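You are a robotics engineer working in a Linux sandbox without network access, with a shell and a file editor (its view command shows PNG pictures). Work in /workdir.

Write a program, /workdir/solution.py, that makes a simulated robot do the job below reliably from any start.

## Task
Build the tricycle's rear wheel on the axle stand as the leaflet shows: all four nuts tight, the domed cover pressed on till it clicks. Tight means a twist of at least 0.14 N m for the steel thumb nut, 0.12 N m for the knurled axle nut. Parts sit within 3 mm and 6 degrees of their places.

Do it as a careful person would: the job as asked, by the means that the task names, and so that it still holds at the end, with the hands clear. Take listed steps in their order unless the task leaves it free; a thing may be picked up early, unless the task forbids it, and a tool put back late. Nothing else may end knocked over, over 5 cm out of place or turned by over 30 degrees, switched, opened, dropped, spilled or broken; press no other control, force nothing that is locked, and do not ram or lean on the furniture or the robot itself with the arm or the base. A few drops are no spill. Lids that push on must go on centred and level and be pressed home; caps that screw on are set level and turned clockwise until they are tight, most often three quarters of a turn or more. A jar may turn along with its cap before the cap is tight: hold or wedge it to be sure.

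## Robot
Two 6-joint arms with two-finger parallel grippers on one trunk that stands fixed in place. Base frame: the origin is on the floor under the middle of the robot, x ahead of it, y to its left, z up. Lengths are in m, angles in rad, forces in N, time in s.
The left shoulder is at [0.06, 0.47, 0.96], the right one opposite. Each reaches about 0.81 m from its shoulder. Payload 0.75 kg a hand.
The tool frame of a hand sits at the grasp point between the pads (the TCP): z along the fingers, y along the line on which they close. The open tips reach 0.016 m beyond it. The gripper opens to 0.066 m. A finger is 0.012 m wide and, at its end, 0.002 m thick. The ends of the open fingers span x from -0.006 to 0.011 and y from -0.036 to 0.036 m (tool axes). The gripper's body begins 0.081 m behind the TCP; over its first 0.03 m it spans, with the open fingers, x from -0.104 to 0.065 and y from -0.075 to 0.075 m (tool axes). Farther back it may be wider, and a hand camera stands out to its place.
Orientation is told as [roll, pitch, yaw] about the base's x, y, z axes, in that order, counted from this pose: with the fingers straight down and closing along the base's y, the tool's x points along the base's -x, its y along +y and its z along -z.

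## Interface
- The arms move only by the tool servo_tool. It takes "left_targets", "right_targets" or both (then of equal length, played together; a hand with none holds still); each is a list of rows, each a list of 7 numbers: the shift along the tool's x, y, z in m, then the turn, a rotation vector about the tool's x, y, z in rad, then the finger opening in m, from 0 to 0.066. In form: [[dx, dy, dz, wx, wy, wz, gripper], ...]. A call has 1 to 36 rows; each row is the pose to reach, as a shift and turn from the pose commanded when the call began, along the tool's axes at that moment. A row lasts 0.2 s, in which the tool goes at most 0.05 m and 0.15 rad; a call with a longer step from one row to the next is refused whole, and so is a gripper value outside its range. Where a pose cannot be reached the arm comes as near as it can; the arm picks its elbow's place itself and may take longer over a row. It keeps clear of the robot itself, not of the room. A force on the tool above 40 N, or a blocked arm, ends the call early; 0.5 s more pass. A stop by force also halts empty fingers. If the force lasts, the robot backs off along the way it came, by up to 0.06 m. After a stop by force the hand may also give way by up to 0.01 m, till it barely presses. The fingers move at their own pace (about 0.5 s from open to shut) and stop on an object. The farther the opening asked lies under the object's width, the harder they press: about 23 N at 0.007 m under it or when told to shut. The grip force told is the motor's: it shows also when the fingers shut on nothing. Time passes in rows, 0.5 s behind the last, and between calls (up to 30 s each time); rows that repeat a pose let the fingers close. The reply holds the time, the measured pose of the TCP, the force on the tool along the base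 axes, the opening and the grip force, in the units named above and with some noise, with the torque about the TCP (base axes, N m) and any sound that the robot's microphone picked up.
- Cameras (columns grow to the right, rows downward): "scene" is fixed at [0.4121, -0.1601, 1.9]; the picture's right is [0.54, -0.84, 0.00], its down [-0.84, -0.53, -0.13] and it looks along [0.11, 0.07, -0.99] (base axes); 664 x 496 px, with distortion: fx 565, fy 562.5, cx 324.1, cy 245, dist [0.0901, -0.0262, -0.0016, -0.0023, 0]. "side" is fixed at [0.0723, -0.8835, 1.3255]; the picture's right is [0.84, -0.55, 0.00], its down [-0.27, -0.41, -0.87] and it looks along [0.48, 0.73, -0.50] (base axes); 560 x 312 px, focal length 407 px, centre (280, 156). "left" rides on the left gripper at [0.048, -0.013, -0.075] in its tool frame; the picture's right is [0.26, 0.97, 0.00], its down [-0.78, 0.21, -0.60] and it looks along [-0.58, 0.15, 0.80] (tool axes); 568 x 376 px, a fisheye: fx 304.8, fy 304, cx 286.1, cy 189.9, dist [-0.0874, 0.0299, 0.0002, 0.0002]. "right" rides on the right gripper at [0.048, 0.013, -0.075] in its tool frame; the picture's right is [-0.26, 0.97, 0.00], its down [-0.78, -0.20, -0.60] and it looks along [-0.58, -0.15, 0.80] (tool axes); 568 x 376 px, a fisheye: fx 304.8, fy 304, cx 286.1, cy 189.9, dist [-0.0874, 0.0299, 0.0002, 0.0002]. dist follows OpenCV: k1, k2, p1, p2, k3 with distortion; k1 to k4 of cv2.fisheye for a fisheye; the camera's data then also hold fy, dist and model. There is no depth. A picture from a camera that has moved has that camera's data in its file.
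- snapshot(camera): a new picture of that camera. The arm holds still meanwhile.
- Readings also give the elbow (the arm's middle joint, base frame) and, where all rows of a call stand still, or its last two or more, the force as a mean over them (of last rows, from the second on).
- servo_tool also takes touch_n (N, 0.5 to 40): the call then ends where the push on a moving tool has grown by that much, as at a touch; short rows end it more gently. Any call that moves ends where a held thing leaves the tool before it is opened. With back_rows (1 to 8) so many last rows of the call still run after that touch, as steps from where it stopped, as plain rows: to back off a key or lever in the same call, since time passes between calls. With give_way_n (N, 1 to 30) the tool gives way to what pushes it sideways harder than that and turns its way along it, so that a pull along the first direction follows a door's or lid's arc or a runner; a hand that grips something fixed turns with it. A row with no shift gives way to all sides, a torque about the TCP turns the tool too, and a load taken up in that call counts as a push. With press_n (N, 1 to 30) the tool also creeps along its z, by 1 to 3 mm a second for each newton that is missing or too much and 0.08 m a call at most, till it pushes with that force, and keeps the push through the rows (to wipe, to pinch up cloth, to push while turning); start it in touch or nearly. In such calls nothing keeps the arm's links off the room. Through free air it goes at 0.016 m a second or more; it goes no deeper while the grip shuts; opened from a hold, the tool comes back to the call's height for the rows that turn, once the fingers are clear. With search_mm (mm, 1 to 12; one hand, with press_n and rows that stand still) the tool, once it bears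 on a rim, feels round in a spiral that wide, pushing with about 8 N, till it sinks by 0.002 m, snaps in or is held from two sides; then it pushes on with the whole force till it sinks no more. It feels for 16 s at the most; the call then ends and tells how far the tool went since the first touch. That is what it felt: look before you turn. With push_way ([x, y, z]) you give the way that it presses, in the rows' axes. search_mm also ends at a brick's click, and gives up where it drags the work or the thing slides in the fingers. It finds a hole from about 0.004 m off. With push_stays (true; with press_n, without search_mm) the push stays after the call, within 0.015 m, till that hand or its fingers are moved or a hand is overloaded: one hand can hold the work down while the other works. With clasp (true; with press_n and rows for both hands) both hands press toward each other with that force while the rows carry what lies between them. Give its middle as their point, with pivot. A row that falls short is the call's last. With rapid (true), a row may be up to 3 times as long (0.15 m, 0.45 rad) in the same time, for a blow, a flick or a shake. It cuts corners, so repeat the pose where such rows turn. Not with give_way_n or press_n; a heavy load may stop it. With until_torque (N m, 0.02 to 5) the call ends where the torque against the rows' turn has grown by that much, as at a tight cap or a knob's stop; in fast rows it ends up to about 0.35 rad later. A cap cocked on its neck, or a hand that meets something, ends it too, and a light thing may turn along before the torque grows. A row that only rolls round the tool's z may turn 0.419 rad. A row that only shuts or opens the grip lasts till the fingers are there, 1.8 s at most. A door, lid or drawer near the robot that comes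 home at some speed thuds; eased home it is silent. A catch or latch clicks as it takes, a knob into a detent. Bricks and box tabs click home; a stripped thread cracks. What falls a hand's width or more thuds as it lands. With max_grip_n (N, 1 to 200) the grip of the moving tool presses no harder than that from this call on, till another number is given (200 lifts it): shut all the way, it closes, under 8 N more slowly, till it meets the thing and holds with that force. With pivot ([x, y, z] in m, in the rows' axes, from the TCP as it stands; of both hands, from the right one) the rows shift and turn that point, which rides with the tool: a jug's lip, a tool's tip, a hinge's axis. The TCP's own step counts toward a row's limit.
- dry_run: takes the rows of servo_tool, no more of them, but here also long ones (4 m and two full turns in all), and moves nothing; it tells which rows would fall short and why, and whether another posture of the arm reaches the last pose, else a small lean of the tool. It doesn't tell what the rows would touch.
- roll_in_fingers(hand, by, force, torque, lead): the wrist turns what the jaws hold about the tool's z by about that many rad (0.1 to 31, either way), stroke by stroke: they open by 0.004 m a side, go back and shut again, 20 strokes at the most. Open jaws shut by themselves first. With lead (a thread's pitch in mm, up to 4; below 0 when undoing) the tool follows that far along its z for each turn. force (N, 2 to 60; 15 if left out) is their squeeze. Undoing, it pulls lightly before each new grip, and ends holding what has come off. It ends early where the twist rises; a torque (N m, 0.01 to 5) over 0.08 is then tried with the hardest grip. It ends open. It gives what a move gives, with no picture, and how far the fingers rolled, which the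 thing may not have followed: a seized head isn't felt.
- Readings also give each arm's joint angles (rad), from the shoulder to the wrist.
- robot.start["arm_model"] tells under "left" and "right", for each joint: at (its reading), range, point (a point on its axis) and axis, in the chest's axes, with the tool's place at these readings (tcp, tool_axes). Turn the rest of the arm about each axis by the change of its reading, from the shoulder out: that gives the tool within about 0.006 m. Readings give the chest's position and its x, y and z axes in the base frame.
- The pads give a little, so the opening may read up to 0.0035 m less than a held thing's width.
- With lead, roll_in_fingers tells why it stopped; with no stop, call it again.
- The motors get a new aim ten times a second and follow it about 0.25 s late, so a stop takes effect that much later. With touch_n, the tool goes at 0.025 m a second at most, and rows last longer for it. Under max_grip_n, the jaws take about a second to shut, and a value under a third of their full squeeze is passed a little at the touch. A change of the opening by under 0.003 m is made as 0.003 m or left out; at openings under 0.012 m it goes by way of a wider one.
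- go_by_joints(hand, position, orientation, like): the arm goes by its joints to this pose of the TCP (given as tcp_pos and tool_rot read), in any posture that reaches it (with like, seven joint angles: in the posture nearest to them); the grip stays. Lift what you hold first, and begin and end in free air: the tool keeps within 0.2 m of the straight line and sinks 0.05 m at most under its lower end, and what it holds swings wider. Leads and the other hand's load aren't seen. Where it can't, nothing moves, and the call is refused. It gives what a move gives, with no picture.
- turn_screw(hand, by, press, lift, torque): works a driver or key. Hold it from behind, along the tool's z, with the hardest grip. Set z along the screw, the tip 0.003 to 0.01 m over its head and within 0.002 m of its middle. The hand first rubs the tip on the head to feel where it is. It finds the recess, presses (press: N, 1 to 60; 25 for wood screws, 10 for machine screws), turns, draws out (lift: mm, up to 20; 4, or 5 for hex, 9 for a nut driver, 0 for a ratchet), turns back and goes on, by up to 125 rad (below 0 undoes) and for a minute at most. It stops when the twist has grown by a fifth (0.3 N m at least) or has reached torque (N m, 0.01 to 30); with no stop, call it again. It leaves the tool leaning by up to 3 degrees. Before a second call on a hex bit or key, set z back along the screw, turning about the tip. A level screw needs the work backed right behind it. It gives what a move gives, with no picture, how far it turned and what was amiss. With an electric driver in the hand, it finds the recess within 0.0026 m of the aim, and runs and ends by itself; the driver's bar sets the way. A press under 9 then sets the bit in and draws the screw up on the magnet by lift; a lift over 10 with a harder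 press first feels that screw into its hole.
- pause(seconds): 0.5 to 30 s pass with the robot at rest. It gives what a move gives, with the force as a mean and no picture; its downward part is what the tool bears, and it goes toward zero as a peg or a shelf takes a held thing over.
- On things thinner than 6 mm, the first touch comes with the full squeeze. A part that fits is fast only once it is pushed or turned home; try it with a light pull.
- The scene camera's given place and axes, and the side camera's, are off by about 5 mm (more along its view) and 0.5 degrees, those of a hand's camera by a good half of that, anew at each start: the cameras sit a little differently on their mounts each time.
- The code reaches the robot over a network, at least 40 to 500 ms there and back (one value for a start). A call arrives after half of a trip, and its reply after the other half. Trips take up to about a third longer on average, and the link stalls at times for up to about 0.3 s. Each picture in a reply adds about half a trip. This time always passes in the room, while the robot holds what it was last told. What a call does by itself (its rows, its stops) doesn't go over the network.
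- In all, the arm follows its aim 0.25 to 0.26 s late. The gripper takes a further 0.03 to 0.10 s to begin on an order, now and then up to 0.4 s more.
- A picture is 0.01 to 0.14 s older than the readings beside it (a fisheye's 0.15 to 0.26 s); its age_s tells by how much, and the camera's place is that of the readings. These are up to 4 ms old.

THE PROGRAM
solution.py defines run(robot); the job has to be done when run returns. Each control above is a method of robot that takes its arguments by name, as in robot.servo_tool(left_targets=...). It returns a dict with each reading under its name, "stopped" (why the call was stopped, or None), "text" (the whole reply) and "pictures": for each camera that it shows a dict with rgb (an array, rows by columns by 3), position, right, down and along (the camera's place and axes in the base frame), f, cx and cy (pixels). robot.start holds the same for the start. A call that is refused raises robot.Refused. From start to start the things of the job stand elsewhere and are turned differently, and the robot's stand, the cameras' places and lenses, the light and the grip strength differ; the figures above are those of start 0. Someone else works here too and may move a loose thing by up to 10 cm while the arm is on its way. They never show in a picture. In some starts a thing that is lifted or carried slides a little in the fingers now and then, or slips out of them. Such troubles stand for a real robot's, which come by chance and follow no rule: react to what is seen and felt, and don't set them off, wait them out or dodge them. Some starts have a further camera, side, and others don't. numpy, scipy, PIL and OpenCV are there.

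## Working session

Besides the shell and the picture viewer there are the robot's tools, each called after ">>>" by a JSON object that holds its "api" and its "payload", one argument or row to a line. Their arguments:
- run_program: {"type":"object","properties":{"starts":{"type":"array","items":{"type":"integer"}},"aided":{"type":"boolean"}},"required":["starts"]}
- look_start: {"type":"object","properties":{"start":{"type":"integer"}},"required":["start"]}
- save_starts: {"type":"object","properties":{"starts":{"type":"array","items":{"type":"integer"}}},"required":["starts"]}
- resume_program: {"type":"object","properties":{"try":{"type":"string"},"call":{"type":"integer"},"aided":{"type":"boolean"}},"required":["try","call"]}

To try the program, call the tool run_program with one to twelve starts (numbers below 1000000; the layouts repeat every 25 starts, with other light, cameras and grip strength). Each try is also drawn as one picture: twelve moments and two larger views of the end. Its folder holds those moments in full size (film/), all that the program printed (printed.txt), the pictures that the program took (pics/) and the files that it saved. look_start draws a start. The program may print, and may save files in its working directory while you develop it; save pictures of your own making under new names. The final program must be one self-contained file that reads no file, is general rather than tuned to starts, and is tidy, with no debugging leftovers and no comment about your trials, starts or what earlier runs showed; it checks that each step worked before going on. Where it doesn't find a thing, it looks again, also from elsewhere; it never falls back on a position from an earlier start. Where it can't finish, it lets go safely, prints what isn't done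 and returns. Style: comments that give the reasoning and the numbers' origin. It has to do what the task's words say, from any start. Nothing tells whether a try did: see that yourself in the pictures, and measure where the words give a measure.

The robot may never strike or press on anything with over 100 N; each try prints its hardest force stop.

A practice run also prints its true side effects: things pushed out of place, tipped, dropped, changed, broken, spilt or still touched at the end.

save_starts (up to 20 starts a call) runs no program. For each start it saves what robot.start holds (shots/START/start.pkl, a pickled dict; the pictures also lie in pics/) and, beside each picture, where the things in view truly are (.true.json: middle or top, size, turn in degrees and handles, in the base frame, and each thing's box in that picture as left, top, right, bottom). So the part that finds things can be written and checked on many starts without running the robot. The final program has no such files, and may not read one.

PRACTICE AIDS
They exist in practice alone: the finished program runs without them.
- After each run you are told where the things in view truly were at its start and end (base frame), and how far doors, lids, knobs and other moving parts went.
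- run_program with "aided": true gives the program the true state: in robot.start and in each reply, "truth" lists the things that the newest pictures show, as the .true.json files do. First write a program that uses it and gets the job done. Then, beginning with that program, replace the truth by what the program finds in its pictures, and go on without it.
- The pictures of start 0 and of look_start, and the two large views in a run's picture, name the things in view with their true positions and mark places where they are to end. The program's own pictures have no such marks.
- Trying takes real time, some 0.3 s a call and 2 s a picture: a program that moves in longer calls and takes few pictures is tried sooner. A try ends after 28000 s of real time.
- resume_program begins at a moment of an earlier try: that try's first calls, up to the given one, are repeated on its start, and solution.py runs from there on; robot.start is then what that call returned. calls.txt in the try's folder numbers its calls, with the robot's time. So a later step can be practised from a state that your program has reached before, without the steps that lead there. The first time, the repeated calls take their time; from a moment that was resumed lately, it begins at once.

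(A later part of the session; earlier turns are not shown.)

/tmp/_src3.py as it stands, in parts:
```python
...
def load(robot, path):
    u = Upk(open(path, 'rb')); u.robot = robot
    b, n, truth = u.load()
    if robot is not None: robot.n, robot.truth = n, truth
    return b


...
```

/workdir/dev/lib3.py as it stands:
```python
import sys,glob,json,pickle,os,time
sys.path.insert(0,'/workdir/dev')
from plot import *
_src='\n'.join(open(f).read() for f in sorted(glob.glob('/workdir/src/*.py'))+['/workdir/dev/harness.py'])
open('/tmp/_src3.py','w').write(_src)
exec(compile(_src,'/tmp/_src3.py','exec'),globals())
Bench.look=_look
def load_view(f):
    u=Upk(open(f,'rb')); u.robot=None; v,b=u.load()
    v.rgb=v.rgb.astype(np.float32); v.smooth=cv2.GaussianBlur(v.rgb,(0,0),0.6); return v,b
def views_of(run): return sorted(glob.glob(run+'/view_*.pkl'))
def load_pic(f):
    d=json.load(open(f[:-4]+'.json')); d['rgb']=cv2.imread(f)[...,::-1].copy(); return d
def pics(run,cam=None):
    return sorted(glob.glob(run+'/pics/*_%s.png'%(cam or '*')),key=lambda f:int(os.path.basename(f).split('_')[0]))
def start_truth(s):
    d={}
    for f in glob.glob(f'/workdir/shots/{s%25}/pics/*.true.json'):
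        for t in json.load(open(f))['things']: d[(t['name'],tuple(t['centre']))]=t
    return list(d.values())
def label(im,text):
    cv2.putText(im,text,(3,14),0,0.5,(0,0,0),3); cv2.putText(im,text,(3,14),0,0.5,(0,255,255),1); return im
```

```bash
cd /workdir; cat src/e_find.py; cat dev/harness.py exp/full.py dev/again.py tmp/ed.py
```

```text
# ------------------------------------------------------ finding things in pictures

BIG = ("studded disc", "tyre", "drilled disc")
SMALL = ("collar", "thumb nut", "bush", "washer", "axle nut", "cover")
COUNT = {"thumb nut": 3}    # one of each other part
EITHER_WAY_UP = ("collar", "washer", "axle nut", "tyre")


def top_view(view, image, origin, half, pitch):
    """`image` laid on the level plane through the body `origin`: values, places, where it is seen."""
    x, y = np.meshgrid(*(np.arange(-h, h, pitch) for h in half), indexing="ij")
    places = origin.p + np.dstack([x, y, 0 * x]) @ origin.R.T
    uv = view.project(places)
    seen = view.shows(uv, 1) & ((places - view.p) @ view.R[:, 2] > 0.02)
    return view.sample(uv, image), places, seen


def peaks(score, apart, least, most):
    """Indices of the highest local maxima."""
    rows, columns = np.nonzero((score >= cv2.dilate(score, np.ones((apart, apart)))) & (score > least))
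    order = np.argsort(-score[rows, columns])[:most]
    return rows[order], columns[order]


def has_colour(kind, rgb):
    """From 0 to 1, how much each pixel has that thing's colour. Ratios stand any light."""
    r, g, b = np.moveaxis(rgb + 1, -1, 0)
    if kind == "board":
        value = np.minimum(((r - b) / (r + b) - 0.1) / 0.08, (1.5 - r / g) / 0.1) * (r > 0.7 * np.median(r))
    elif kind == "tyre":
        value = (0.85 * np.median(r) - np.maximum(r, g)) / (0.2 * np.median(r))
    else:
        value = (r / g - 1.4) / 0.2
    return np.clip(value, 0, 1).astype(np.float32)


def colour_places(view, kind, origin, half, yaw=0.0):
    """The likeliest places of a large thing: its colour within its outline and not around it."""
    pitch = 5 * MM
    colour, places, seen = top_view(view, has_colour(kind, view.smooth), origin, half, pitch)
    x, y = np.mgrid[-90:91, -90:91] * pitch
    if kind == "board":
        x, y = np.abs(x * np.cos(yaw) + y * np.sin(yaw)), np.abs(y * np.cos(yaw) - x * np.sin(yaw))
        inside, outside = (x < 0.16) & (y < 0.39), (x < 0.2) & (y < 0.43)
    else:
        radius, r = RADIUS[kind], np.hypot(x, y)[66:-66, 66:-66]
        inside, outside = (r < radius) & (r > (0.066 if kind == "tyre" else 0)), r < radius + 0.03
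    kernel = inside / inside.sum() - (outside & ~inside) / (outside & ~inside).sum()
    score = cv2.filter2D((colour - 0.5) * seen, -1, kernel.astype(np.float32), borderType=cv2.BORDER_CONSTANT)
    best = peaks(score, 11, 0.12, 4)
    return list(zip(score[best], places[best]))


def align_by_wood(view, board, things):
    """Bring a view that is off by degrees to where it shows wood just where the bare board is."""
    pitch, half = 4 * MM, np.array([0.2, 0.44])
    x, y = np.meshgrid(*(np.arange(-h, h, pitch) for h in half))
    bare = ((np.abs(x) < 0.16) & (np.abs(y) < 0.39)).ravel()
    X = board.p + np.c_[x.ravel(), y.ravel(), 0 * x.ravel()] @ board.R.T
    for body in things:
        bare &= ~body.shape.blocks((X - body.p) @ body.R, (view.p - body.p) @ body.R)
    plan = cv2.GaussianBlur(bare.reshape(x.shape).astype(np.float32), (0, 0), 1)
    uv = np.mgrid[4:view.width:9, 4:view.height:9].reshape(2, -1).T.astype(float)
    uv = uv[view.shows(uv)]
    wood, rays = has_colour("board", view.sample(uv)) - 0.5, view.rays(uv)
    mean, cov, random = np.zeros(6), 2 * view.cov, np.random.default_rng(0)
    for _ in range(12):     # draw poses, keep the best tenth, and draw again about those
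        moves = random.multivariate_normal(mean, cov, 300)
        sight = rays @ Rotation.from_rotvec(-moves[:, 3:]).as_matrix() @ board.R
        eye = ((view.p + moves[:, :3] - board.p) @ board.R)[:, None]
        hits = eye[..., :2] + sight[..., :2] * eye[..., 2:] / np.maximum(-sight[..., 2:], 1e-3)
        score = view.sample((hits + half) / pitch, plan) @ wood - 0.1 * (moves @ view.prior[2] * moves).sum(1)
        best = moves[np.argsort(-score)[:30]]
        mean, cov = best.mean(0), 1.3 * np.cov(best.T) + 0.1 * cov
    view.p, view.R = view.p + mean[:3], turn(mean[3:]) @ view.R


def blobs(view, origin, half):
    """Places that differ in colour from what lies around them, over about a small part's width."""
    rgb, places, seen = top_view(view, view.smooth, origin, half, 2 * MM)
    sight = view.p - places
    distance = np.linalg.norm(sight, axis=2)
    seen &= (distance < 0.48) & (sight[..., 2] > 0.35 * distance)
    if not seen.any():
        return []
    rgb = np.clip(rgb, 0, 255).astype(np.uint8)
    nearest = distance_transform_edt(~seen, return_distances=False, return_indices=True)
    rgb = rgb[tuple(nearest)]       # what isn't seen counts as its nearest neighbour that is
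    ground = cv2.medianBlur(rgb, 41).astype(np.float32)     # a median keeps the board's edge
    odd = np.minimum(np.linalg.norm(rgb - ground, axis=2) / (ground.mean(2) + 30) / 0.45, 1) * seen
    score = np.zeros(seen.shape, np.float32)
    for width in (4, 7):    # a blob falls off in all directions, a stripe or an edge only in one
        smooth = cv2.GaussianBlur(odd.astype(np.float32), (0, 0), width)
        xx, yy, xy = (cv2.Sobel(smooth, cv2.CV_32F, *order, scale=width ** 2 / 4) for order in ((2, 0), (0, 2), (1, 1)))
        score = np.maximum(score, (-(xx + yy) / 2 - np.hypot((xx - yy) / 2, xy)) * seen)
    best = peaks(score, 11, 0.11, 20)
    return list(zip(score[best], places[best]))


def shifted_to_edges(view, field, body, radius, pitch, others=()):
    """Slide a guess over the level plane to where the picture's edges agree best; gives its merit."""
    pixel = norm(body.p - view.p) / view.focal[0]
    local, uv, normal, _ = visible_edges(view, body, others, max(3, RADIUS.get(body.kind, 0.1) / pixel / 8))
    if len(uv) < 12:
        return -np.inf
    steps = np.arange(-radius, radius + 1e-9, pitch)
    shifts = np.array([(x, y, 0) for x in steps for y in steps])
    if body.kind in SMALL:      # a small part moves in the picture without changing its form
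        uv = uv + (view.project(body.middle + shifts) - view.project(body.middle))[:, None]
    else:
        uv = view.project(body.p + local @ body.R.T + shifts[:, None])
    score = edge_agreement(view, field, uv, normal)
    body.p = body.p + shifts[score.argmax()]
    return score.max() * np.sqrt(len(normal))


def spun_to_edges(view, disc, others, spins):
    """Turn a disc by that one of `spins` which lays its three studs or holes on the picture's edges."""
    start, scores = disc.R, []
    for spin in spins:
        disc.R = start @ turn(UP * spin)
        local, uv, normal, _ = visible_edges(view, disc, others, 2)
        near = np.abs(np.hypot(local[:, 0], local[:, 1]) - STUD_CIRCLE) < 11 * MM
        agreement = edge_agreement(view, view.edges(), uv[near], normal[near]) if near.any() else 0
        scores.append((agreement - 0.05) * near.sum() * (1 - 0.1 * abs(spin) / spins[-1]))
    if max(scores) > 4:
        start = start @ turn(UP * spins[np.argmax(scores)])
    disc.R = start


def evidence(body):
    """After a fit: outline that lies on edges speaks for a guess, the rest against it."""
    return (body.match - 0.4) * body.seen


def colour_fits(view, body):
    """Tells apart what has nearly the same outline: the black collar from the brass nut, and so on."""
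    angle = np.arange(24) * np.pi / 12
    ring = np.c_[np.cos(angle), np.sin(angle), 0 * angle]

    def colours(X):
        uv = view.project(X)
        return view.sample(uv[view.shows(uv)]) + 1

    # The upper face shows a part's own colour; the sides of bright metal mirror the wood.
    face = body.middle + body.axis * np.sign(body.axis[2]) * HEIGHT[body.kind] / 2 * (abs(body.axis[2]) > 0.5)
    r = RADIUS[body.kind] * (0.88 if body.kind == "tyre" else 0.7)
    own, around = colours(face + r * ring @ body.R.T), colours(body.middle + 2.4 * r * ring)
    if len(own) < 4 or len(around) < 4:
        return False
    red, green, blue = np.median(own, 0)
    light, yellow = green / np.median(around), (green - blue) / (green + blue)
    if body.kind.endswith("disc"):
        return red > 1.4 * green
    if body.kind in ("collar", "tyre"):
        return light < 0.9 and yellow < 0.22
    if body.kind == "axle nut":
        return red < 1.9 * green and (yellow > 0.09 or green > 235)     # glare bleaches the brass
    if body.kind in ("washer", "cover"):
        middle = colours(face + np.vstack([ring * r * MM for r in (2, 5, 8)]) @ body.R.T)
        if len(middle) and (middle.std(0).max() > 0.1 * middle.mean()) != (body.kind == "washer"):
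            return False    # the one has a hole, the other is plain
    return yellow < 0.27 and (light > 0.62 or body.kind in ("thumb nut", "washer"))


# ===================================================================== dev harness
import pickle, os, time, sys, traceback
np.set_printoptions(precision=1, suppress=True, linewidth=200)
NAME={'black axle collar':'collar','studded wheel disc':'studded disc','solid tyre':'tyre','drilled wheel disc':'drilled disc','nylon wheel bush':'bush','thick axle washer':'washer','steel thumb nut':'thumb nut','knurled axle nut':'axle nut','domed axle cover':'cover','axle stand':'stand','wheel board':'board'}


class Log:
    def __init__(s, robot):
        s.r, s.start, s.Refused, s.n, s.log, s.truth, s.t = robot, robot.start, robot.Refused, 0, [], {}, 0
        s.pic, s.first_truth = 0, None
        s.take(robot.start)

    def take(s, rep):
        s.t = rep.get('t', s.t)
        s.last_truth = rep.get('truth') or []
        for t in s.last_truth:
            if t['name'] not in s.truth: s.truth[t['name']] = t

    def __getattr__(s, n):
        if n.startswith('__'): raise AttributeError(n)
        def f(**kw):
            rep = getattr(s.r, n)(**kw)
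            s.n += 1
            s.take(rep)
            s.log.append(dict(n=s.n, call=n, kw=kw, rep={k: v for k, v in rep.items() if k != 'pictures'}))
            if rep.get('stopped') and 'torque grew' not in rep['stopped']: print('!  [%d] stopped: %s' % (s.n, rep['stopped'][:110]))
            if rep.get('heard'): print('%s  [%d] heard %s' % (' ' if rep['heard'] == 'snap' else '!', s.n, rep['heard']))
            return rep
        return f


class Pk(pickle.Pickler):
    def persistent_id(s, o):
        if isinstance(o, Log): return ('robot',)
        if isinstance(o, View) and not getattr(o, 'keep', 0): return ('none',)
        if isinstance(o, Shape) and any(v is o for v in SHAPES.values()): return ('shape', [k for k, v in SHAPES.items() if v is o][0])
        if isinstance(o, type) and o.__name__ in ('Shape', 'Bench', 'Handler', 'Arm', 'Body', 'View', 'Job') : return ('class', o.__name__)
        return None


class Upk(pickle.Unpickler):
    def persistent_load(s, i):
        return None if i[0] == 'none' else s.robot if i[0] == 'robot' else SHAPES[i[1]] if i[0] == 'shape' else globals()[i[1]]


def save(b, tag):
    with open('state_%s.pkl' % tag, 'wb') as f: Pk(f).dump((b, b.robot.n, b.robot.truth))
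    print('== state %s at call %d, t=%.0f, cpu=%.0f' % (tag, b.robot.n, b.robot.t, time.process_time()))


def load(robot, path):
    u = Upk(open(path, 'rb')); u.robot = robot
    b, n, truth = u.load()
    if robot is not None: robot.n, robot.truth = n, truth
    return b


def true_of(b, p):
    w = b.robot.truth['thick axle washer']['centre']
    S = np.array([w[0] + 0.15, w[1] - 0.23, 0.7487])
    yaw = wrap(azimuth_of(b.board.R[:, 0]), np.pi)
    return S + turn(-UP * yaw) @ (p - b.board.p - b.board.R @ AXLE)


def compare(b, things):
    for t in things:
        k = NAME.get(t['name'])
        if k in (None, 'stand', 'board'): continue
        c = [x for x in b.loose if x.kind == k]
        x = min(c, key=lambda x: norm(true_of(b, x.middle) - t['centre']), default=None)
        if x is None or norm(true_of(b, x.middle) - t['centre']) > 0.03: print('   MISSING', k, t['centre'], t.get('tilt'))
        else:
            e = (true_of(b, x.middle) - t['centre']) * 1e3
            tl = x.tilt / DEG
            if k in EITHER_WAY_UP: tl = min(tl, 180 - tl)
            if norm(e[:2]) > 2 or abs(e[2]) > 2.5 or abs(tl - (t.get('tilt') or 0)) > 4: print('   %s err %s tilt %.0f/%s m %.2f' % (k, e, tl, t.get('tilt'), x.match))
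    if len(b.loose + b.built) != 11: print('   count', len(b.loose + b.built), [x.kind for x in b.loose])


def show(view, bodies, name, scale=2, crop=None, hiders=(), gain=1.0):
    im = np.clip(view.rgb[..., ::-1] * gain, 0, 255).astype(np.uint8)
    x0, y0, x1, y1 = [int(c) for c in crop] if crop is not None else (0, 0, view.width, view.height)
    x0 = max(x0, 0); y0 = max(y0, 0)
    im = cv2.resize(im[y0:y1, x0:x1], None, fx=scale, fy=scale, interpolation=cv2.INTER_CUBIC)
    for i, b in enumerate(bodies):
        l, uv, n, num = visible_edges(view, b, list(bodies) + list(hiders))
        for u in uv:
            c = ((u - (x0, y0) + 0.5) * scale - 0.5)
            cv2.circle(im, (int(c[0] * 16), int(c[1] * 16)), 12 if scale >= 2 else 8, [(255, 255, 0), (255, 0, 255), (0, 255, 0), (0, 255, 255)][i % 4], -1, cv2.LINE_AA, 4)
    if name: cv2.imwrite(name + '.jpg', im, [cv2.IMWRITE_JPEG_QUALITY, 92])
    return im


_look = Bench.look
def look(self, arm, *a, **k):
    view = _look(self, arm, *a, **k)
    view.call = self.robot.n
    with open('view_%03d.pkl' % view.call, 'wb') as f:
        v = copy.copy(view); v.rgb = np.clip(v.rgb, 0, 255).astype(np.uint8); v.smooth = v.field = None; v.keep = 1
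        Pk(f).dump((v, self))
    return view
Bench.look = look


class Tee:
    """everything goes to out.txt; only lines that start with ! are printed"""
    def __init__(s, out): s.out, s.f, s.buf = out, open('out.txt', 'w'), ''
    def write(s, t):
        s.f.write(t); s.f.flush(); s.buf += t
        while '\n' in s.buf:
            line, s.buf = s.buf.split('\n', 1)
            if line.startswith(('!', 'Trying', 'Stopped', 'The ')): s.out.write(line + '\n')
    def flush(s): pass


_run = run
def run(robot):
    pickle.dump(robot.start, open('start.pkl', 'wb'))
    robot = Log(robot)
    sys.stdout = Tee(sys.stdout)
    try:
        go(robot)
    except Exception:
        traceback.print_exc(file=sys.stdout); print('! crashed', traceback.format_exc().split('\n')[-2])
    finally:
        pickle.dump(robot.log, open('log.pkl', 'wb'))
        print('!end: calls %d t=%.0f cpu=%.0f' % (robot.n, robot.t, time.process_time()))


def truth_of(b, body):
    e = true_of(b, body.middle)
    c = [t for t in b.robot.last_truth if NAME.get(t['name']) == body.kind]
    t = min(c, key=lambda t: norm(e - t['centre']), default=None)
    if t is None: return ''
    return 'est-true %s z %.1f tilt %s yaw %s' % ((e - t['centre']) * 1e3, t['foot_top_z'][0] * 1e3 - 748.7, t['tilt'], t['yaw'])


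def trace(cls, name, before=None, after=None):
    f = getattr(cls, name)
    def g(self, *a, **k):
        x = before(self, *a, **k) if before else None
        r = f(self, *a, **k)
        if after: after(self, x, r, *a, **k)
        return r
    setattr(cls, name, g)

def say(b, *a): print(' [%d]' % b.robot.n, *a)
def frame(arm): return turn(UP * bearing(arm.pose()[1]))

def t_survey(b, x, r):
    say(b, 'survey: missing', b.missing())
    if b.robot.first_truth and not b.built and not hasattr(b, 'surveyed'): b.surveyed = 1; compare(b, b.robot.first_truth)
trace(Bench, 'survey', after=t_survey)
def t_board(b, x, r, pic): b.robot.first_truth = b.robot.last_truth
trace(Bench, 'find_board', after=t_board)
def t_place(b, x, r, arm, view, *a):
    if not view.placed: say(b, 'view not placed')
    elif norm(b.axle - x) > 1.2 * MM: say(b, 'stand shifted', (b.axle - x) / MM, 'match %.2f/%.2f' % (view.match, view.stand.match))
trace(Bench, 'place', lambda b, *a: b.axle.copy(), t_place)
def t_pick(b, arm, part, held, giver=None):
    R = hand_for(held, part.p, part.R)[1]
    say(b, 'pick', part.kind, arm.side, 'at', (part.p - b.axle) / MM, 'tilt %.0f' % (part.tilt / DEG), 'slant %.0f az %.0f' % (np.arccos(-held.R[2, 2]) / DEG, bearing(R) / DEG), 'seat ease %.2f' % (b.best_seat(held, b.seats(part.kind))[0] if b.seats(part.kind) else -1))
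trace(Handler, 'pick', t_pick)
def t_close(b, x, r, arm, kind):
    if not getattr(b, 'screwing', 0): say(b, '  closed %.1f of %.1f' % (arm.width / MM, GRIPS[kind][0] / MM), b.robot.log[-1]['rep'][arm.side + '_gripper_force'], 'moved', (arm.pose()[0] - x) @ frame(arm) / MM)
trace(Handler, 'close_on', lambda b, arm, kind: arm.pose()[0], t_close)
def t_hold(b, old, body, arm):
    R = arm.pose()[1]
    say(b, '  hold m %.2f/%.2f n %d' % (body.match, body.all_round, body.seen), 'shift', R @ (arm.held.middle - old.middle) @ frame(arm) / MM, 'turn', R @ rotvec(arm.held.R @ old.R.T) @ frame(arm) / DEG, 'w %.1f' % (arm.width / MM), truth_of(b, b.held(arm)[0]))
trace(Handler, 'check_hold', lambda b, arm: arm.held, t_hold)
trace(Handler, 'set_down', lambda b, arm: say(b, 'set down', arm.side))
def t_settle(arm, n, r, p, R, *a):
    e = (arm.pose()[0] - p) @ frame(arm) / MM
    print('      settle', arm.robot.n - n, e, rotvec(arm.pose()[1] @ R.T) @ frame(arm) / DEG) if norm(e) > 1.5 else 0
    STATS.append((arm.robot.n - n, norm(e)))
STATS = []
trace(Arm, 'settle', lambda arm, *a: arm.robot.n, t_settle)
def where(b, seat):
    h, = b.held(b.right); s = b.on_wheel(seat, 0); F = frame(b.right)
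    return '%s tilt %s' % ((h.p - s.p) @ F / MM, rotvec(h.R @ s.R.T) @ F / DEG)
trace(Job, 'put_on', lambda b, seat: say(b, 'put on', seat.kind, 'ease %.2f' % b.best_seat(b.right.held, [seat])[0], 'angle %.0f' % (b.angle_of(seat) / DEG) * (seat.kind == 'thumb nut')))
for _n in ('line_up', 'wiggle', 'slide_on'):
    trace(Job, _n, after=lambda b, x, r, seat, *a, n=_n: say(b, ' ', n, where(b, seat)))
def t_gauge(b, x, part, view, seat):
    say(b, '  gauge', part and 'm %.2f/%.2f n %d %s tilt %.1f %s' % (part.match, part.all_round, part.seen, (part.p - b.on_wheel(seat, 0).p) / MM, part.tilt / DEG, truth_of(b, part)))
trace(Job, 'gauge', after=t_gauge)
def t_glide(b, x, r, held, place, azimuth, **k):
    arm = b.right; p, R = arm.pose(); rep = b.robot.log[-1]['rep']
    d = (p - b.hand_on(held, place, bearing(R))[0]) @ turn(UP * azimuth_of(place - arm.shoulder)) / MM
    if not r or norm(d) > 3.5 or k.get('until_torque', 0) > 0.07 or not getattr(b, 'screwing', 0):
        say(b, '  glide', k.get('until_torque', ''), 'STOP' * (not r), 'az %.0f -> %.0f (%.0f)' % (x / DEG, bearing(R) / DEG, azimuth / DEG), d, 'Tz %.2f w %.1f' % (rep['right_torque'][2], arm.width / MM))
    b.turned = getattr(b, 'turned', 0) + (x - bearing(R)) * (arm.opening == 0)
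trace(Job, 'glide', lambda b, *a, **k: bearing(b.right.pose()[1]), t_glide)
def t_screw(b, *a): b.screwing, b.turned = 1, 0; say(b, 'screw')
def t_screwed(b, *a): b.screwing = 0; say(b, 'tight after %.1f turns' % (b.turned / 2 / np.pi))
trace(Job, 'screw', t_screw, t_screwed)
trace(Job, 'turn_wheel', lambda b, seat, h, by: say(b, 'turn wheel from %.0f by %.0f' % (b.angle_of(seat) / DEG, by / DEG)), lambda b, x, r, seat, h, by: say(b, '  now at %.0f' % (b.angle_of(seat) / DEG)))
trace(Job, 'press_dome', lambda b, seat: print('! press dome'))
trace(Arm, 'push', lambda arm, f: print('   push', f) if norm(f) else 0)
trace(Job, 'enter', after=lambda b, x, r, seat: save(b, '%02d' % len(b.built)))
trace(Job, 'start', after=lambda b, x, r: save(b, '00'))
trace(Job, 'recover', lambda b: save(b, 'mishap%d' % b.robot.n))

def final(b):
    """truth of the finished wheel"""
    b.robot.snapshot(camera='scene'); T = b.robot.last_truth
    S = [t for t in T if t['name'] == 'axle stand']
    s = np.array(STATS); print('settles', len(s), 'mean tries %.2f' % s[:, 0].mean(), 'err pct', np.percentile(s[:, 1], (50, 90, 100))) if len(s) else 0
    for t in T:
        if NAME.get(t['name']): print('  truth', NAME[t['name']], (np.array(t['centre']) - true_of(b, b.axle)) * 1e3, 'tilt', t['tilt'], 'z %.1f' % (t['foot_top_z'][0] * 1e3 - 748.7))
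trace(Job, 'finish', after=lambda b, x, r: final(b) if b.robot.truth else 0)

def resume(robot, path, recover=False):
    b = load(robot, path)
    robot.first_truth = None
    try:
        if recover: b.recover()
        for kind in ORDER[len(b.built):]: b.mount(kind)
        print('The wheel is built')
    except Trouble as t: print('Stopped', t)
    b.finish()

def go(robot):
    _run(robot)
"""re-run a try's own solution.py on its recorded replies"""
import sys,glob,json,pickle,os,time,cv2,numpy as np
class End(BaseException): pass
class Again:
    class Refused(Exception): pass
    def __init__(s,run,upto=10**9):
        s.log=pickle.load(open(run+'/log.pkl','rb')); s.start=pickle.load(open(run+'/start.pkl','rb')); s.i=s.k=0; s.upto=upto
        fs=sorted(glob.glob(run+'/pics/*.png'),key=lambda f:int(os.path.basename(f).split('_')[0]))
        s.files=[f for f in fs if not os.path.basename(f).startswith('000')]
    def __getattr__(s,n):
        if n.startswith('__'): raise AttributeError(n)
        def f(**kw):
            if s.i>=min(len(s.log),s.upto): raise End()
            e=s.log[s.i]; s.i+=1
            assert e['call']==n,(s.i,n,e['call'])
            rep=dict(e['rep'])
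            if n=='snapshot':
                fn=s.files[s.k]; s.k+=1
                d=json.load(open(fn[:-4]+'.json')); d['rgb']=cv2.imread(fn)[...,::-1].copy(); rep['pictures']={kw['camera']:d}
            return rep
        return f
def again(n,patch=None,upto=10**9):
    run=os.path.abspath(glob.glob('/workdir/runs/%03d_*'%n)[0]); r=Again(run,upto)
    g={'__name__':'sol'}; exec(compile(open(run+'/solution.py').read(),run+'/solution.py','exec'),g)
    g['save']=lambda *a:0; g['Bench'].look=g['_look']
    if patch: patch(g)
    out=sys.stdout; os.makedirs('/tmp/again',exist_ok=True); os.chdir('/tmp/again')
    try: g['run'](r)
    except End: pass
    sys.stdout=out; os.chdir('/workdir')
    return g
def sub(path, old, new, count=1):
    path = '/workdir/' + path
    s = open(path).read()
    assert s.count(old) >= 1, (path, old[:70])
    open(path, 'w').write(s.replace(old, new, count))
def between(path, start, end, new):
    path = '/workdir/' + path
    s = open(path).read()
    a = s.index(start); b = s.index(end, a) if end else len(s)
    open(path, 'w').write(s[:a] + new + s[b:])
```

```bash
cd /workdir; cat tmp/a1.py tmp/a2.py; cat runs/031_start0/out.txt | cut -c1-170 | head -120
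```

```text
import sys; sys.path.insert(0,'/workdir/dev')
from again import *
REC=[]
def patch(g):
    A=g['Arm']; f=A.track_aim; fo=A.follow
    def follow(s,path,*a,**k):
        s.q0=s.q.copy(); s.a0=s.aim.copy(); s.path=path; return fo(s,path,*a,**k)
    A.follow=follow
    def t(s,miss,way):
        a=s.aim.copy(); f(s,miss,way)
        J=s.chain(s.q)[2]
        REC.append(dict(n=s.robot.n,side=s.side,miss=miss,way=way,da=s.aim-a,fr=s.friction.copy(),rows=len(s.path),want=s.path[-1]-s.q0,got=s.q-s.q0,dp=J[:3]@miss,aimmove=a-s.a0,q=s.q.copy(),held=s.held and s.held.kind))
    A.track_aim=t
again(31,patch,250)
pickle.dump(REC,open('tmp/rec.pkl','wb'))
np.set_printoptions(precision=0,suppress=True,linewidth=220,formatter={'float':lambda x:'%4.0f'%x})
for r in REC:
    if 79<r['n']<108 or 152<r['n']<168: print(r['n'],r['rows'],'want',np.clip(r['want']*1e3,-99,99),'aim',np.clip(r['aimmove']*1e3,-99,99),'miss',r['miss']*1e3,'da',r['da']*1e3,'dp',r['dp']*1e3,'fr',r['fr']*1e3)
import sys; sys.path.insert(0,'/workdir/dev')
from lib3 import *
np.set_printoptions(precision=1,suppress=True,linewidth=220,formatter={'float':lambda x:'%6.1f'%x})
L=pickle.load(open('runs/031_start0/log.pkl','rb'))
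class R0: start=pickle.load(open('runs/031_start0/start.pkl','rb'))
a=Arm(R0,'right'); D=[]
for e in L:
    r=e['rep']
    if 'right_tcp_pos' in r and 'right_targets' in e['kw']:
        a.read(r); j=np.array(r['right_joint angles'])[[0,1,3,4,5,6]]
        D.append((e['n'],a.q.copy(),j))
Q=np.array([d[1] for d in D]); J=np.array([d[2] for d in D])
for k in range(6):
    c=np.polyfit(J[:,k],Q[:,k],1); print(k,np.round(c,4).tolist(),'res std %.2f mrad'%((Q[:,k]-np.polyval(c,J[:,k])).std()*1e3))
S=np.sign([np.polyfit(J[:,k],Q[:,k],1)[0] for k in range(6)])
for i,d in enumerate(D):
    if 100<d[0]<108 or 156<d[0]<168: print(d[0],'dq',(Q[i]-Q[i-1])*1e3,'dj',(J[i]-J[i-1])*S*1e3)
print(L[101]['rep']['text'][:900])
 [19] survey: missing 0
   collar err [-2.8 -0.1  0.2] tilt 0/0 m 0.92
   bush err [-2.3  0.7 -0.3] tilt 0/0 m 0.84
   cover err [-2.1  1.9  0.3] tilt 0/0 m 0.75
== state 00 at call 19, t=50, cpu=22
 [22] pick collar left at [-134.6  429.7   -8.2] tilt 0 slant 30 az -80 seat ease 0.08
      settle 3 [-0.2 -1.6  0.6] [ 0.   0.  -0.2]
 [31]   closed 21.1 of 21.4 22.9 moved [ 0.  -0.3  0.1]
 [33]   hold m 0.82/0.75 n 102 shift [ 1.1  0.1 -0.6] turn [ 0.2 -1.2 -0. ] w 21.1 est-true [-1.2  0.8 -0.3] z 22.3 tilt 1 yaw 153.0
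 [33] set down left
 [35]   hold m 0.77/0.71 n 103 shift [-0.3 -0.  -0. ] turn [-0.2 -0.1 -0. ] w 21.1 est-true [-2.6 -0.   0.2] z 18.3 tilt 1 yaw -167.0
 [43] pick collar right at [-98.2 139.1   0. ] tilt 0 slant 45 az 60 seat ease 0.37
      settle 3 [1.1 1.6 0.9] [-0.  -0.2  0. ]
 [52]   closed 20.9 of 21.4 22.8 moved [0.1 0.1 0.1]
 [54]   hold m 0.69/0.64 n 99 shift [-0.5 -0.3  1. ] turn [-0.  -1.8  0. ] w 20.9 est-true [-0.3 -0.6 -0.2] z 34.3 tilt 0 yaw -166.0
 [54] put on collar ease 0.41 
 [56]   hold m 0.74/0.69 n 102 shift [ 0.1  0.  -0.2] turn [ 0.1  0.8 -0. ] w 20.9 est-true [-0.8 -0.5  0.1] z 105.3 tilt 2 yaw 153.0
 [59]   hold m 0.75/0.71 n 100 shift [ 0.1 -0.  -0. ] turn [ 0.2  0.  -0. ] w 20.9 est-true [-0.7 -0.  -0. ] z 100.3 tilt 1 yaw 154.0
 [62]   hold m 0.64/0.59 n 98 shift [ 0.2 -0.  -0.1] turn [-0.1 -0.2  0. ] w 20.6 est-true [-0.4 -0.6 -0. ] z 95.3 tilt 1 yaw 154.0
 [62]   line_up [ 0.1 -0.6 95.3] tilt [-0.5 -0.  -0.1]
 [68]   wiggle [ 0.1  0.2 45.8] tilt [ 0.1 -0.3  0.2]
 [70]   wiggle [-0.1  0.  35.5] tilt [-0.2 -0.3  0.1]
 [72]   slide_on [ 0.7  0.4 24.4] tilt [-0.1 -0.3  0.3]
 [73]   hold m 0.37/0.35 n 84 shift [0. 0. 0.] turn [0. 0. 0.] w 20.4 est-true [ 0.9 -0.  -0.2] z 24.3 tilt 1 yaw 160.0
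 [77]   gauge m 0.68/0.60 n 112 [-0.6 -0.1 24. ] tilt 1.5 est-true [-0.1 -0.2 -0.3] z 24.3 tilt 0 yaw 160.0
== state 01 at call 77, t=158, cpu=27
 [79] pick studded disc right at [  66.7 -211.2    0.3] tilt 0 slant 35 az 9 seat ease 0.48
      settle 3 [ 0.7 -1.6  2. ] [-0.  -0.1  0. ]
      settle 3 [2.4 0.  3.2] [-0.  -0.1  0. ]
 [88]   closed 21.4 of 21.6 23.0 moved [ 0.1  0.3 -0.1]
 [90]   hold m 0.66/0.61 n 309 shift [-0.4 -0.1  0.7] turn [-0.  -0.9  0.4] w 21.4 est-true [-0.  -0.8 -0. ] z 28.3 tilt 0 yaw 178.0
 [90] put on studded disc ease 0.39 
 [92] view not placed
 [92]   hold m 0.66/0.59 n 308 shift [ 0.1 -0.1 -0.1] turn [ 0.   0.2 -0.4] w 21.4 est-true [-0.7 -1.2  0.2] z 100.3 tilt 2 yaw -160.0
      settle 3 [-0.7  0.8 -1.2] [0.1 0.  0.2]
 [96] view not placed
 [96]   hold m 0.67/0.61 n 308 shift [-0. -0. -0.] turn [-0.  0. -0.] w 21.4 est-true [-0.3 -0.7 -0. ] z 96.3 tilt 1 yaw -159.0
 [100] view not placed
 [100]   hold m 0.66/0.58 n 305 shift [-0.1 -0.  -0. ] turn [-0.  -0.3  0.1] w 21.4 est-true [-0.  -1.1  0.9] z 93.3 tilt 1 yaw -160.0
      settle 3 [-2.1  1.  -3.8] [-0.1  0.6  0.5]
 [104] view not placed
 [104]   hold m 0.64/0.56 n 302 shift [-0.  0. -0.] turn [-0.1 -0.5  0. ] w 21.1 est-true [-0.6 -0.8  0.5] z 89.3 tilt 1 yaw -159.0
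      settle 3 [-2.2  0.5 -2.8] [-0.1  0.6  0.1]
 [107]   line_up [-2.6  0.4 93. ] tilt [-0.1  0.6  0.1]
 [112]   wiggle [ 0.1  0.2 57.1] tilt [-0.2  0.5  0.3]
 [114]   slide_on [ 0.2  0.3 37. ] tilt [-0.   0.2  0.2]
 [115]   hold m 0.60/0.53 n 272 shift [-0.9  0.   0.2] turn [-0.2  1.6 -0.6] w 21.1 est-true [-1.3 -1.4 -0.2] z 32.3 tilt 3 yaw -163.0
 [119]   gauge m 0.58/0.51 n 283 [ 0.4  0.  36.3] tilt 0.6 est-true [ 1.  -0.1 -0. ] z 36.3 tilt 0 yaw -163.0
== state 02 at call 119, t=223, cpu=31
 [122] pick tyre left at [ 28.4 322.4   0.1] tilt 0 slant 30 az 10 seat ease 0.20
 [130]   closed 19.2 of 19.3 23.2 moved [-0.4 -0.1 -0.3]
 [132] view not placed
 [132]   hold m 0.82/0.78 n 109 shift [ 0.4 -0.4 -0.6] turn [ 0.2 -0.2 -0.2] w 19.2 est-true [ 0.1  0.5 -0.8] z 26.3 tilt 0 yaw -177.0
 [134]   hold m 0.79/0.75 n 106 shift [ 0.1 -0.1 -0.1] turn [ 0.1 -0.2 -0.1] w 19.2 est-true [-1.1  0.2 -0.2] z 127.3 tilt 0 yaw 134.0
 [136]   hold m 0.78/0.74 n 109 shift [ 0.1  0.  -0. ] turn [-0.   0.  -0.1] w 19.2 est-true [-0.6  0.4 -0.4] z 126.3 tilt 0 yaw 134.0
 [136] pick tyre right at [-162.6   96.8  127.1] tilt 0 slant 30 az 38 seat ease 0.20
      settle 3 [0.8 1.  1.8] [ 0.2 -0.4 -0.1]
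 [145]   closed 18.0 of 19.3 22.9 moved [-0.2  0.9  0.2]
 [150]   hold m 0.75/0.71 n 122 shift [-0.4 -0.8 -0.2] turn [-0.7  0.3 -0. ] w 18.0 est-true [ 1.1  0.2 -0.7] z 126.3 tilt 1 yaw 136.0
 [150] put on tyre ease 0.20 
 [152]   hold m 0.87/0.82 n 122 shift [-0.7  0.1  0.1] turn [-0.1  0.4  0.3] w 18.0 est-true [ 0.5 -0.5 -0.6] z 101.3 tilt 1 yaw 119.0
      settle 3 [-2.1 -2.1 -3. ] [-0.4  0.6  0.3]
 [156]   hold m 0.90/0.86 n 110 shift [-0.5  0.1  0.1] turn [-0.1  0.1  0.1] w 18.0 est-true [ 0.2 -0.9 -1.3] z 51.3 tilt 1 yaw 117.0
      settle 3 [-1.2  1.8 -1.9] [-0.  -0.   0.2]
 [160]   hold m 0.90/0.86 n 114 shift [-0.2  0.  -0. ] turn [-0.   0.1  0.2] w 18.0 est-true [ 0.7 -1.  -1. ] z 50.3 tilt 0 yaw 116.0
      settle 3 [ 1.1 -0.4  3.7] [-0.2 -0.4  0.2]
 [164]   hold m 0.89/0.85 n 114 shift [ 0.1 -0.  -0.1] turn [-0.  -0.   0.4] w 18.0 est-true [ 0.9 -0.1 -0.9] z 54.3 tilt 0 yaw 118.0
 [167]   line_up [ 0.8 -1.  51.8] tilt [ 0.  -0.4 -0.2]
 [169]   slide_on [ 0.6 -1.  38.5] tilt [-0.  -0.1 -0.1]
 [170]   hold m 0.91/0.85 n 81 shift [-0.5 -0.   0.2] turn [ 0.1  0.1 -0.1] w 17.8 est-true [ 1.  -0.8 -0.6] z 39.3 tilt 0 yaw 116.0
 [174] stand shifted [1.5 1.6 0. ] match 0.59/0.56
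 [174]   gauge None
 [176]   gauge m 0.56/0.48 n 360 [-0.8 -0.9 39.2] tilt 1.2 est-true [ 1.4  1.1 -0.4] z 39.3 tilt 0 yaw 117.0
== state 03 at call 176, t=310, cpu=36
 [178] pick drilled disc right at [-107.8 -395.1   -0.1] tilt 7 slant 40 az 93 seat ease 0.50
      settle 3 [-0.9 -1.3  3.3] [ 0.1 -0.2  0. ]
 [187]   closed 31.4 of 32.2 22.4 moved [-0.   0.9 -0.2]
 [189]   hold m 0.60/0.55 n 369 shift [ 0.9 -0.3 -0. ] turn [-0.3  0.3  0.2] w 31.4 est-true [-0.9  0.   0.4] z 17.3 tilt 7 yaw -87.0
 [189] put on drilled disc ease 0.52 
 [191]   hold m 0.62/0.60 n 368 shift [-0.1 -0.2 -0.2] turn [ 0.3  0.2 -0. ] w 31.4 est-true [-0.3  0.2 -0. ] z 105.3 tilt 1 yaw -164.0
 [195]   hold m 0.62/0.60 n 368 shift [ 0.1  0.  -0.1] turn [-0.1 -0.1 -0.1] w 31.4 est-true [-0.1  0.1  0.3] z 73.3 tilt 1 yaw -164.0
 [199]   hold m 0.63/0.60 n 356 shift [-0.  0. -0.] turn [-0. -0.  0.] w 31.4 est-true [ 0.2 -0.3  0. ] z 68.3 tilt 1 yaw -163.0
      settle 3 [ 1.6  0.4 -1. ] [-0.1  0.3  0.3]
 [203]   hold m 0.62/0.59 n 354 shift [-0.  0. -0.] turn [ 0. -0. -0.] w 31.4 est-true [ 0.   0.2 -0.2] z 68.3 tilt 1 yaw -163.0
 [204]   line_up [ 0.1  0.1 69.4] tilt [-0.2 -0.   0.2]
 [206]   wiggle [-3.  -0.1 61.6] tilt [-0.2 -0.1  0.1]
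 [209]   wiggle [-1.2  0.6 51. ] tilt [-0.2 -0.3 -0.1]
 [209]   slide_on [-1.2  0.6 51. ] tilt [-0.2 -0.3 -0.1]
 [210] stand shifted [-2.1  0.2  0. ] match 0.60/0.56
 [210]   hold m 0.46/0.40 n 332 shift [-0.4  0.1  0.7] turn [ 0.2  0.1 -0.6] w 31.4 est-true [0.1 0.4 0.2] z 49.3 tilt 1 yaw -164.0
 [214]   gauge m 0.75/0.67 n 309 [-0.3 -0.  50.5] tilt 0.8 est-true [-0.2  0.1  0.2] z 50.3 tilt 0 yaw -164.0
== state 04 at call 214, t=377, cpu=38
 [216] pick thumb nut right at [-167.3    7.9    0.1] tilt 0 slant 30 az 80 seat ease 0.82
 [218] view not placed
 [221]   closed 18.7 of 19.8 23.4 moved [-0.1 -0.1 -0.2]
 [223] view not placed
 [223]   hold m 0.84/0.80 n 100 shift [ 0.9 -0.5 -0.4] turn [-0.2 -0.2  0. ] w 18.7 est-true [-0.   0.8 -1.2] z 32.3 tilt 0 yaw -1.0
 [223] put on thumb nut ease 0.84 angle -47
 [225]   hold m 0.75/0.70 n 100 shift [-0.1  0.  -0.1] turn [-0.1  0.1  0. ] w 18.7 est-true [-0.1  0.4 -0.9] z 109.3 tilt 0 yaw -44.0
 [229]   hold m 0.84/0.80 n 100 shift [-0.2 -0.   0.3] turn [-0.  -0.5 -0. ] w 18.7 est-true [ 0.7  0.1 -0.7] z 71.3 tilt 0 yaw -45.0
 [233]   hold m 0.87/0.83 n 100 shift [-0.2 -0.   0.1] turn [-0.1  0.  -0. ] w 18.7 est-true [ 0.1  0.2 -0.8] z 68.3 tilt 1 yaw -45.0
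 [235]   hold m 0.86/0.82 n 99 shift [-0.1 -0.   0. ] turn [-0.1  0.  -0. ] w 18.7 est-true [ 0.   0.6 -1.3] z 67.3 tilt 1 yaw -45.0
 [236]   line_up [-0.3  0.2 67. ] tilt [-0.2  0.1 -0.2]
 [237]   slide_on [-1.1 -1.2 57.5] tilt [-0.2  0.1 -0.1]
 [238]   hold m 0.77/0.70 n 100 shift [-0.3 -0.   0.2] turn [-0.1 -0.1 -0. ] w 18.7 est-true [ 0.6  0.5 -0.9] z 58.3 tilt 0 yaw -45.0
 [239]   glide   az 35 -> 58 (58) [-0.5  7.5  1. ] Tz -0.01 w 18.7
 [240]   glide   az 58 -> 8 (8) [-1.1  6.   0.7] Tz 0.05 w 18.7
 [244]   gauge m 0.73/0.67 n 112 [ 0.1 -0.  58. ] tilt 0.5 est-true [ 0.   0.9 -0.3] z 58.3 tilt 0 yaw -72.0
 [244] screw
      settle 2 [2.9 0.6 3.3] [-0.1  0.   0. ]
 [252]   glide 0.07  az 78 -> -11 (-12) [-0.1  6.1  1.4] Tz 0.07 w 19.0
 [271]   gauge m 0.77/0.70 n 141 [ 0.2 -0.8 56.8] tilt 0.3 est-true [ 0.1  0.4 -0.5] z 57.3 tilt 0 yaw -176.0
 [292]   gauge m 0.76/0.72 n 142 [-0.1 -0.6 55.8] tilt 0.6 est-true [-0.4  0.2 -0.5] z 55.3 tilt 0 yaw 92.0
 [313]   gauge m 0.76/0.74 n 139 [ 0.4 -0.8 54.8] tilt 0.4 est-true [-0.1 -0.1 -0.5] z 54.3 tilt 0 yaw 2.0
 [334]   gauge m 0.70/0.63 n 136 [-0.6  0.1 53.8] tilt 0.7 est-true [-0.4  0.2 -0.5] z 53.3 tilt 0 yaw -89.0
 [348]   glide 0.07 STOP az 79 -> 50 (-12) [ 0.5 16.6  0.5] Tz -0.06 w 18.7
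 [351]   glide   az 50 -> 79 (78) [2.8 3.7 8.1] Tz -0.05 w 24.7
!  [353] stopped: stopped in row 15 (right hand): the held thing left the tool; the commanded pose is now the measured one
Trying again: stopped in row 15 (right hand): the held thing left the tool; the commanded pose is now the measured one.
== state mishap353 at call 353, t=737, cpu=43
```

```bash
cd /workdir; python3 - <<'E'
import pickle,numpy as np
REC=pickle.load(open('tmp/rec.pkl','rb'))
np.set_printoptions(precision=0,suppress=True,linewidth=220,formatter={'float':lambda x:'%4.0f'%x})
for r in REC:
    if 79<r['n']<108 or 152<r['n']<168: print(r['n'],r['rows'],'want',np.clip(r['want']*1e3,-99,99),'aim',np.clip(r['aimmove']*1e3,-99,99),'miss',r['miss']*1e3,'da',r['da']*1e3,'dp',r['dp']*1e3)
print(REC[-1]['fr']*1e3)
E
ls runs dev exp
```

```text
80 6 want [  27   38   99  -99  -99   99] aim [  39   38   99  -99  -99   99] miss [  -5   -5   11    5   -9   -8] da [  -4   -4   10    4   -6   -6] dp [  -0   -3   -0]
82 2 want [   5   40   -9  -12  -27   17] aim [   5   41  -21  -13  -31   16] miss [  -0    8  -14    5    8  -10] da [  -1    7  -14    5    7   -6] dp [   1    1   -1]
83 1 want [   0   -8   14   -5   -8   10] aim [   0  -37   26   -5   -7    6] miss [   5   -3   14  -13  -15   17] da [   4   -3   14  -10  -10   13] dp [  -2    2   -2]
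84 1 want [  -5    3  -14   13   15  -17] aim [ -16   33  -27   11   14  -19] miss [  -3   -2   -2    3    2   -6] da [  -2   -1   -1    2    1   -4] dp [   1   -1    2]
85 5 want [   3   25    0   -8  -23   12] aim [  14   24    6   -9  -26   16] miss [   4   -1   -0  -13    2   16] da [   4   -1    3   -9   -1   11] dp [  -0    1    1]
86 1 want [  -4    1    0   13   -2  -16] aim [ -16    1    1   10    1  -16] miss [  -0   -1    1   -7   -4    8] da [   1   -1    5   -5   -3    5] dp [   1   -0    1]
87 1 want [   0    1   -1    7    4   -8] aim [   1    1  -13    5    7   -6] miss [  -0    3  -17    3   13   -4] da [  -0    5  -15    3   10   -3] dp [   2    0    3]
89 5 want [   0  -56   -3   12   59  -14] aim [   3  -88   -9   23   64  -28] miss [  -1    4   -1    1    7    1] da [   0    3   -4    0    3   -0] dp [  -1   -1   -3]
91 13 want [  99   52  -99   90   99  -99] aim [  99   84  -99   89   99  -99] miss [  -1    1    5    4    3    2] da [  -1   -0    2    1   -0   -0] dp [  -1   -1   -3]
93 1 want [   0   -1   20   -1  -31   -9] aim [  -0  -33   40    2  -32   -8] miss [   0    1    2    1    9    1] da [   0   -0   -1    0    3    0] dp [  -2   -1   -2]
94 1 want [  -0   -1   -2   -1   -9   -1] aim [  -4    0  -13   -0   -3   -0] miss [   1   -2    8    3   -1   -1] da [  -1   -3    6    1   -2   -1] dp [  -2    0   -2]
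95 1 want [  -1    2   -8   -3    1    1] aim [  -7   35   -6   -1    4    7] miss [   0   -3   10    4   -6   -4] da [  -1   -4    9    2   -5   -2] dp [  -1    0   -1]
97 1 want [  -0    3    3   -4   -9    3] aim [  -1    6   15   -2   -9    2] miss [  -0    3    1    3   -1   -2] da [  -1    2   -0    1   -1   -1] dp [  -0    0   -3]
98 1 want [   0   -3   -1   -3    1    2] aim [   4  -34  -14   -1    4    1] miss [  -0   -2    3   -4    0    5] da [   2   -1    2   -2   -1    3] dp [   0   -1   -0]
99 1 want [   0    2   -3    4   -0   -5] aim [   3   33   -2    3   -1   -9] miss [  -0   -1    3   -5   -4    6] da [   2   -1    3   -3   -2    3] dp [   0   -1   -0]
101 1 want [   0   11  -25    5   22   -5] aim [   1    8  -20    2   19   -2] miss [   0   -1   -2   -3    7    3] da [   1   -0   -3   -1    4    1] dp [  -0   -1    0]
102 1 want [  -0    1    2    3   -7   -3] aim [  -1    0   16    1   -6   -1] miss [  -0   -0   14    5   -7   -9] da [  -3   -4   11    3   -7   -4] dp [  -2   -0   -5]
103 1 want [   0    0  -14   -5    7    9] aim [   0    1  -25   -4    9   11] miss [   1    0    8    4    3   -9] da [  -3   -4    5    3   -1   -4] dp [  -2   -0   -4]
105 1 want [  -1   11  -34    0   22    7] aim [  -6   17  -29    1   22    3] miss [   2   -4   11   -0   -8    7] da [   2   -4   11   -1   -7    3] dp [  -1    1   -1]
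106 1 want [  -2    4  -11    0    8   -7] aim [  -2    4  -11    2    7  -10] miss [   1    3   -8   -0    0   -2] da [   0    3   -6    0    2   -0] dp [   1    1    1]
107 1 want [  -1   -3    8    0   -0    2] aim [  -0  -35   19    0   -3    7] miss [   1   -2    9   -0    3   -2] da [   0   -3    8    0   -4   -0] dp [  -2   -1   -3]
153 8 want [   4   40   84  -27  -99   58] aim [  16   42   99  -28  -99   53] miss [  -0   15  -26   -1   22  -12] da [  -1   13  -28    2   15   -5] dp [   1   -0   -2]
154 1 want [   0  -15   26    1  -22   12] aim [   0  -47   28   -1  -16    5] miss [   1    1   11   -3   -7    7] da [   2   -1    8   -2   -6    4] dp [  -2   -0   -4]
155 1 want [  -1   -1  -11    3    7   -7] aim [ -14    1  -21    2   10  -12] miss [  -2    0    6   -1    4   -8] da [  -2   -1    2    1    0   -3] dp [  -1   -3   -3]
157 1 want [   5   -2   13  -14  -20   38] aim [  17   -1   30  -16  -20   42] miss [   2   -6   21   -7  -12    5] da [   2   -7   18   -4  -10    5] dp [  -2   -0   -3]
158 1 want [  -2    6  -21    7   12   -5] aim [ -15   42  -31    5   13  -12] miss [  -1    8  -11    3    6   -9] da [  -1    6  -12    3    5   -5] dp [   1   -0   -2]
159 1 want [   1   -8   11   -3   -6    9] aim [  14  -41   24   -4   -8   11] miss [   3   -2   12   -1  -10   -0] da [   1   -3   10   -1   -7    2] dp [  -2    1   -2]
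161 1 want [  -8    9  -23   25   10  -44] aim [ -19   45  -37   26   12  -51] miss [   4    5  -14   -2    7    4] da [   3    5  -12   -1    7    3] dp [   0    3    1]
162 1 want [  -4   -5   14    2   -7   -4] aim [  -3  -40   24    1   -9   -3] miss [  -1    0    1    1    4    2] da [  -0   -0   -1    0    1    0] dp [  -1   -1   -1]
163 1 want [   1   -0   -1   -1   -4   -2] aim [   9    0   -9   -1   -1   -0] miss [  -0   -4   -2   -3    0   -3] da [  -0    0   -1   -1    0   -0] dp [   1    0    4]
165 1 want [   6   -5   18  -23   -4   51] aim [  10  -10   27  -25   -5   56] miss [   0    3  -11    2    8   -7] da [  -1    3  -10    2    7   -3] dp [   1    1    2]
166 1 want [  -0   -3   11   -2   -8    7] aim [  -3   -3   10   -2   -7    4] miss [   1   -5    7   -5    5    5] da [   2   -5    5   -3    0    3] dp [  -2   -1    0]
167 1 want [  -1    5   -7    5   -5   -5] aim [ -11   39  -17    4   -0  -10] miss [  -1   -4    9   -4  -11    5] da [  -0   -4   10   -2   -7    3] dp [   1   -1    0]
[   6    0   -2   -1    1    4]
dev:
again.py
ba.py
harness.py
kin0.py
lib.py
lib2.py
lib3.py
plot.py
replay.py
shapes_p.py
x2.py
x3.py

exp:
e1.py
e10.py
e11.py
e12.py
e13.py
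e14.py
e15.py
e2.py
e3.py
e4.py
e5.py
e6.py
e7.py
e8.py
e9.py
full.py

runs:
003_start4
004_start0
005_start1
005_start12
005_start2
005_start24
006_start1
006_start10
006_start13
007_start0
007_start1
007_start10
007_start13
007_start2
007_start22
007_start4
007_start7
009_start0
010_start0
011_start0
012_start0
013_start0
014_start0
015_start0
016_start0
017_start0
018_start0
019_start0
020_start0
021_start0
022_start0
023_start0
024_start0
025_start0
026_start0
027_start0
028_start0
029_start0
030_start0
031_start0
```

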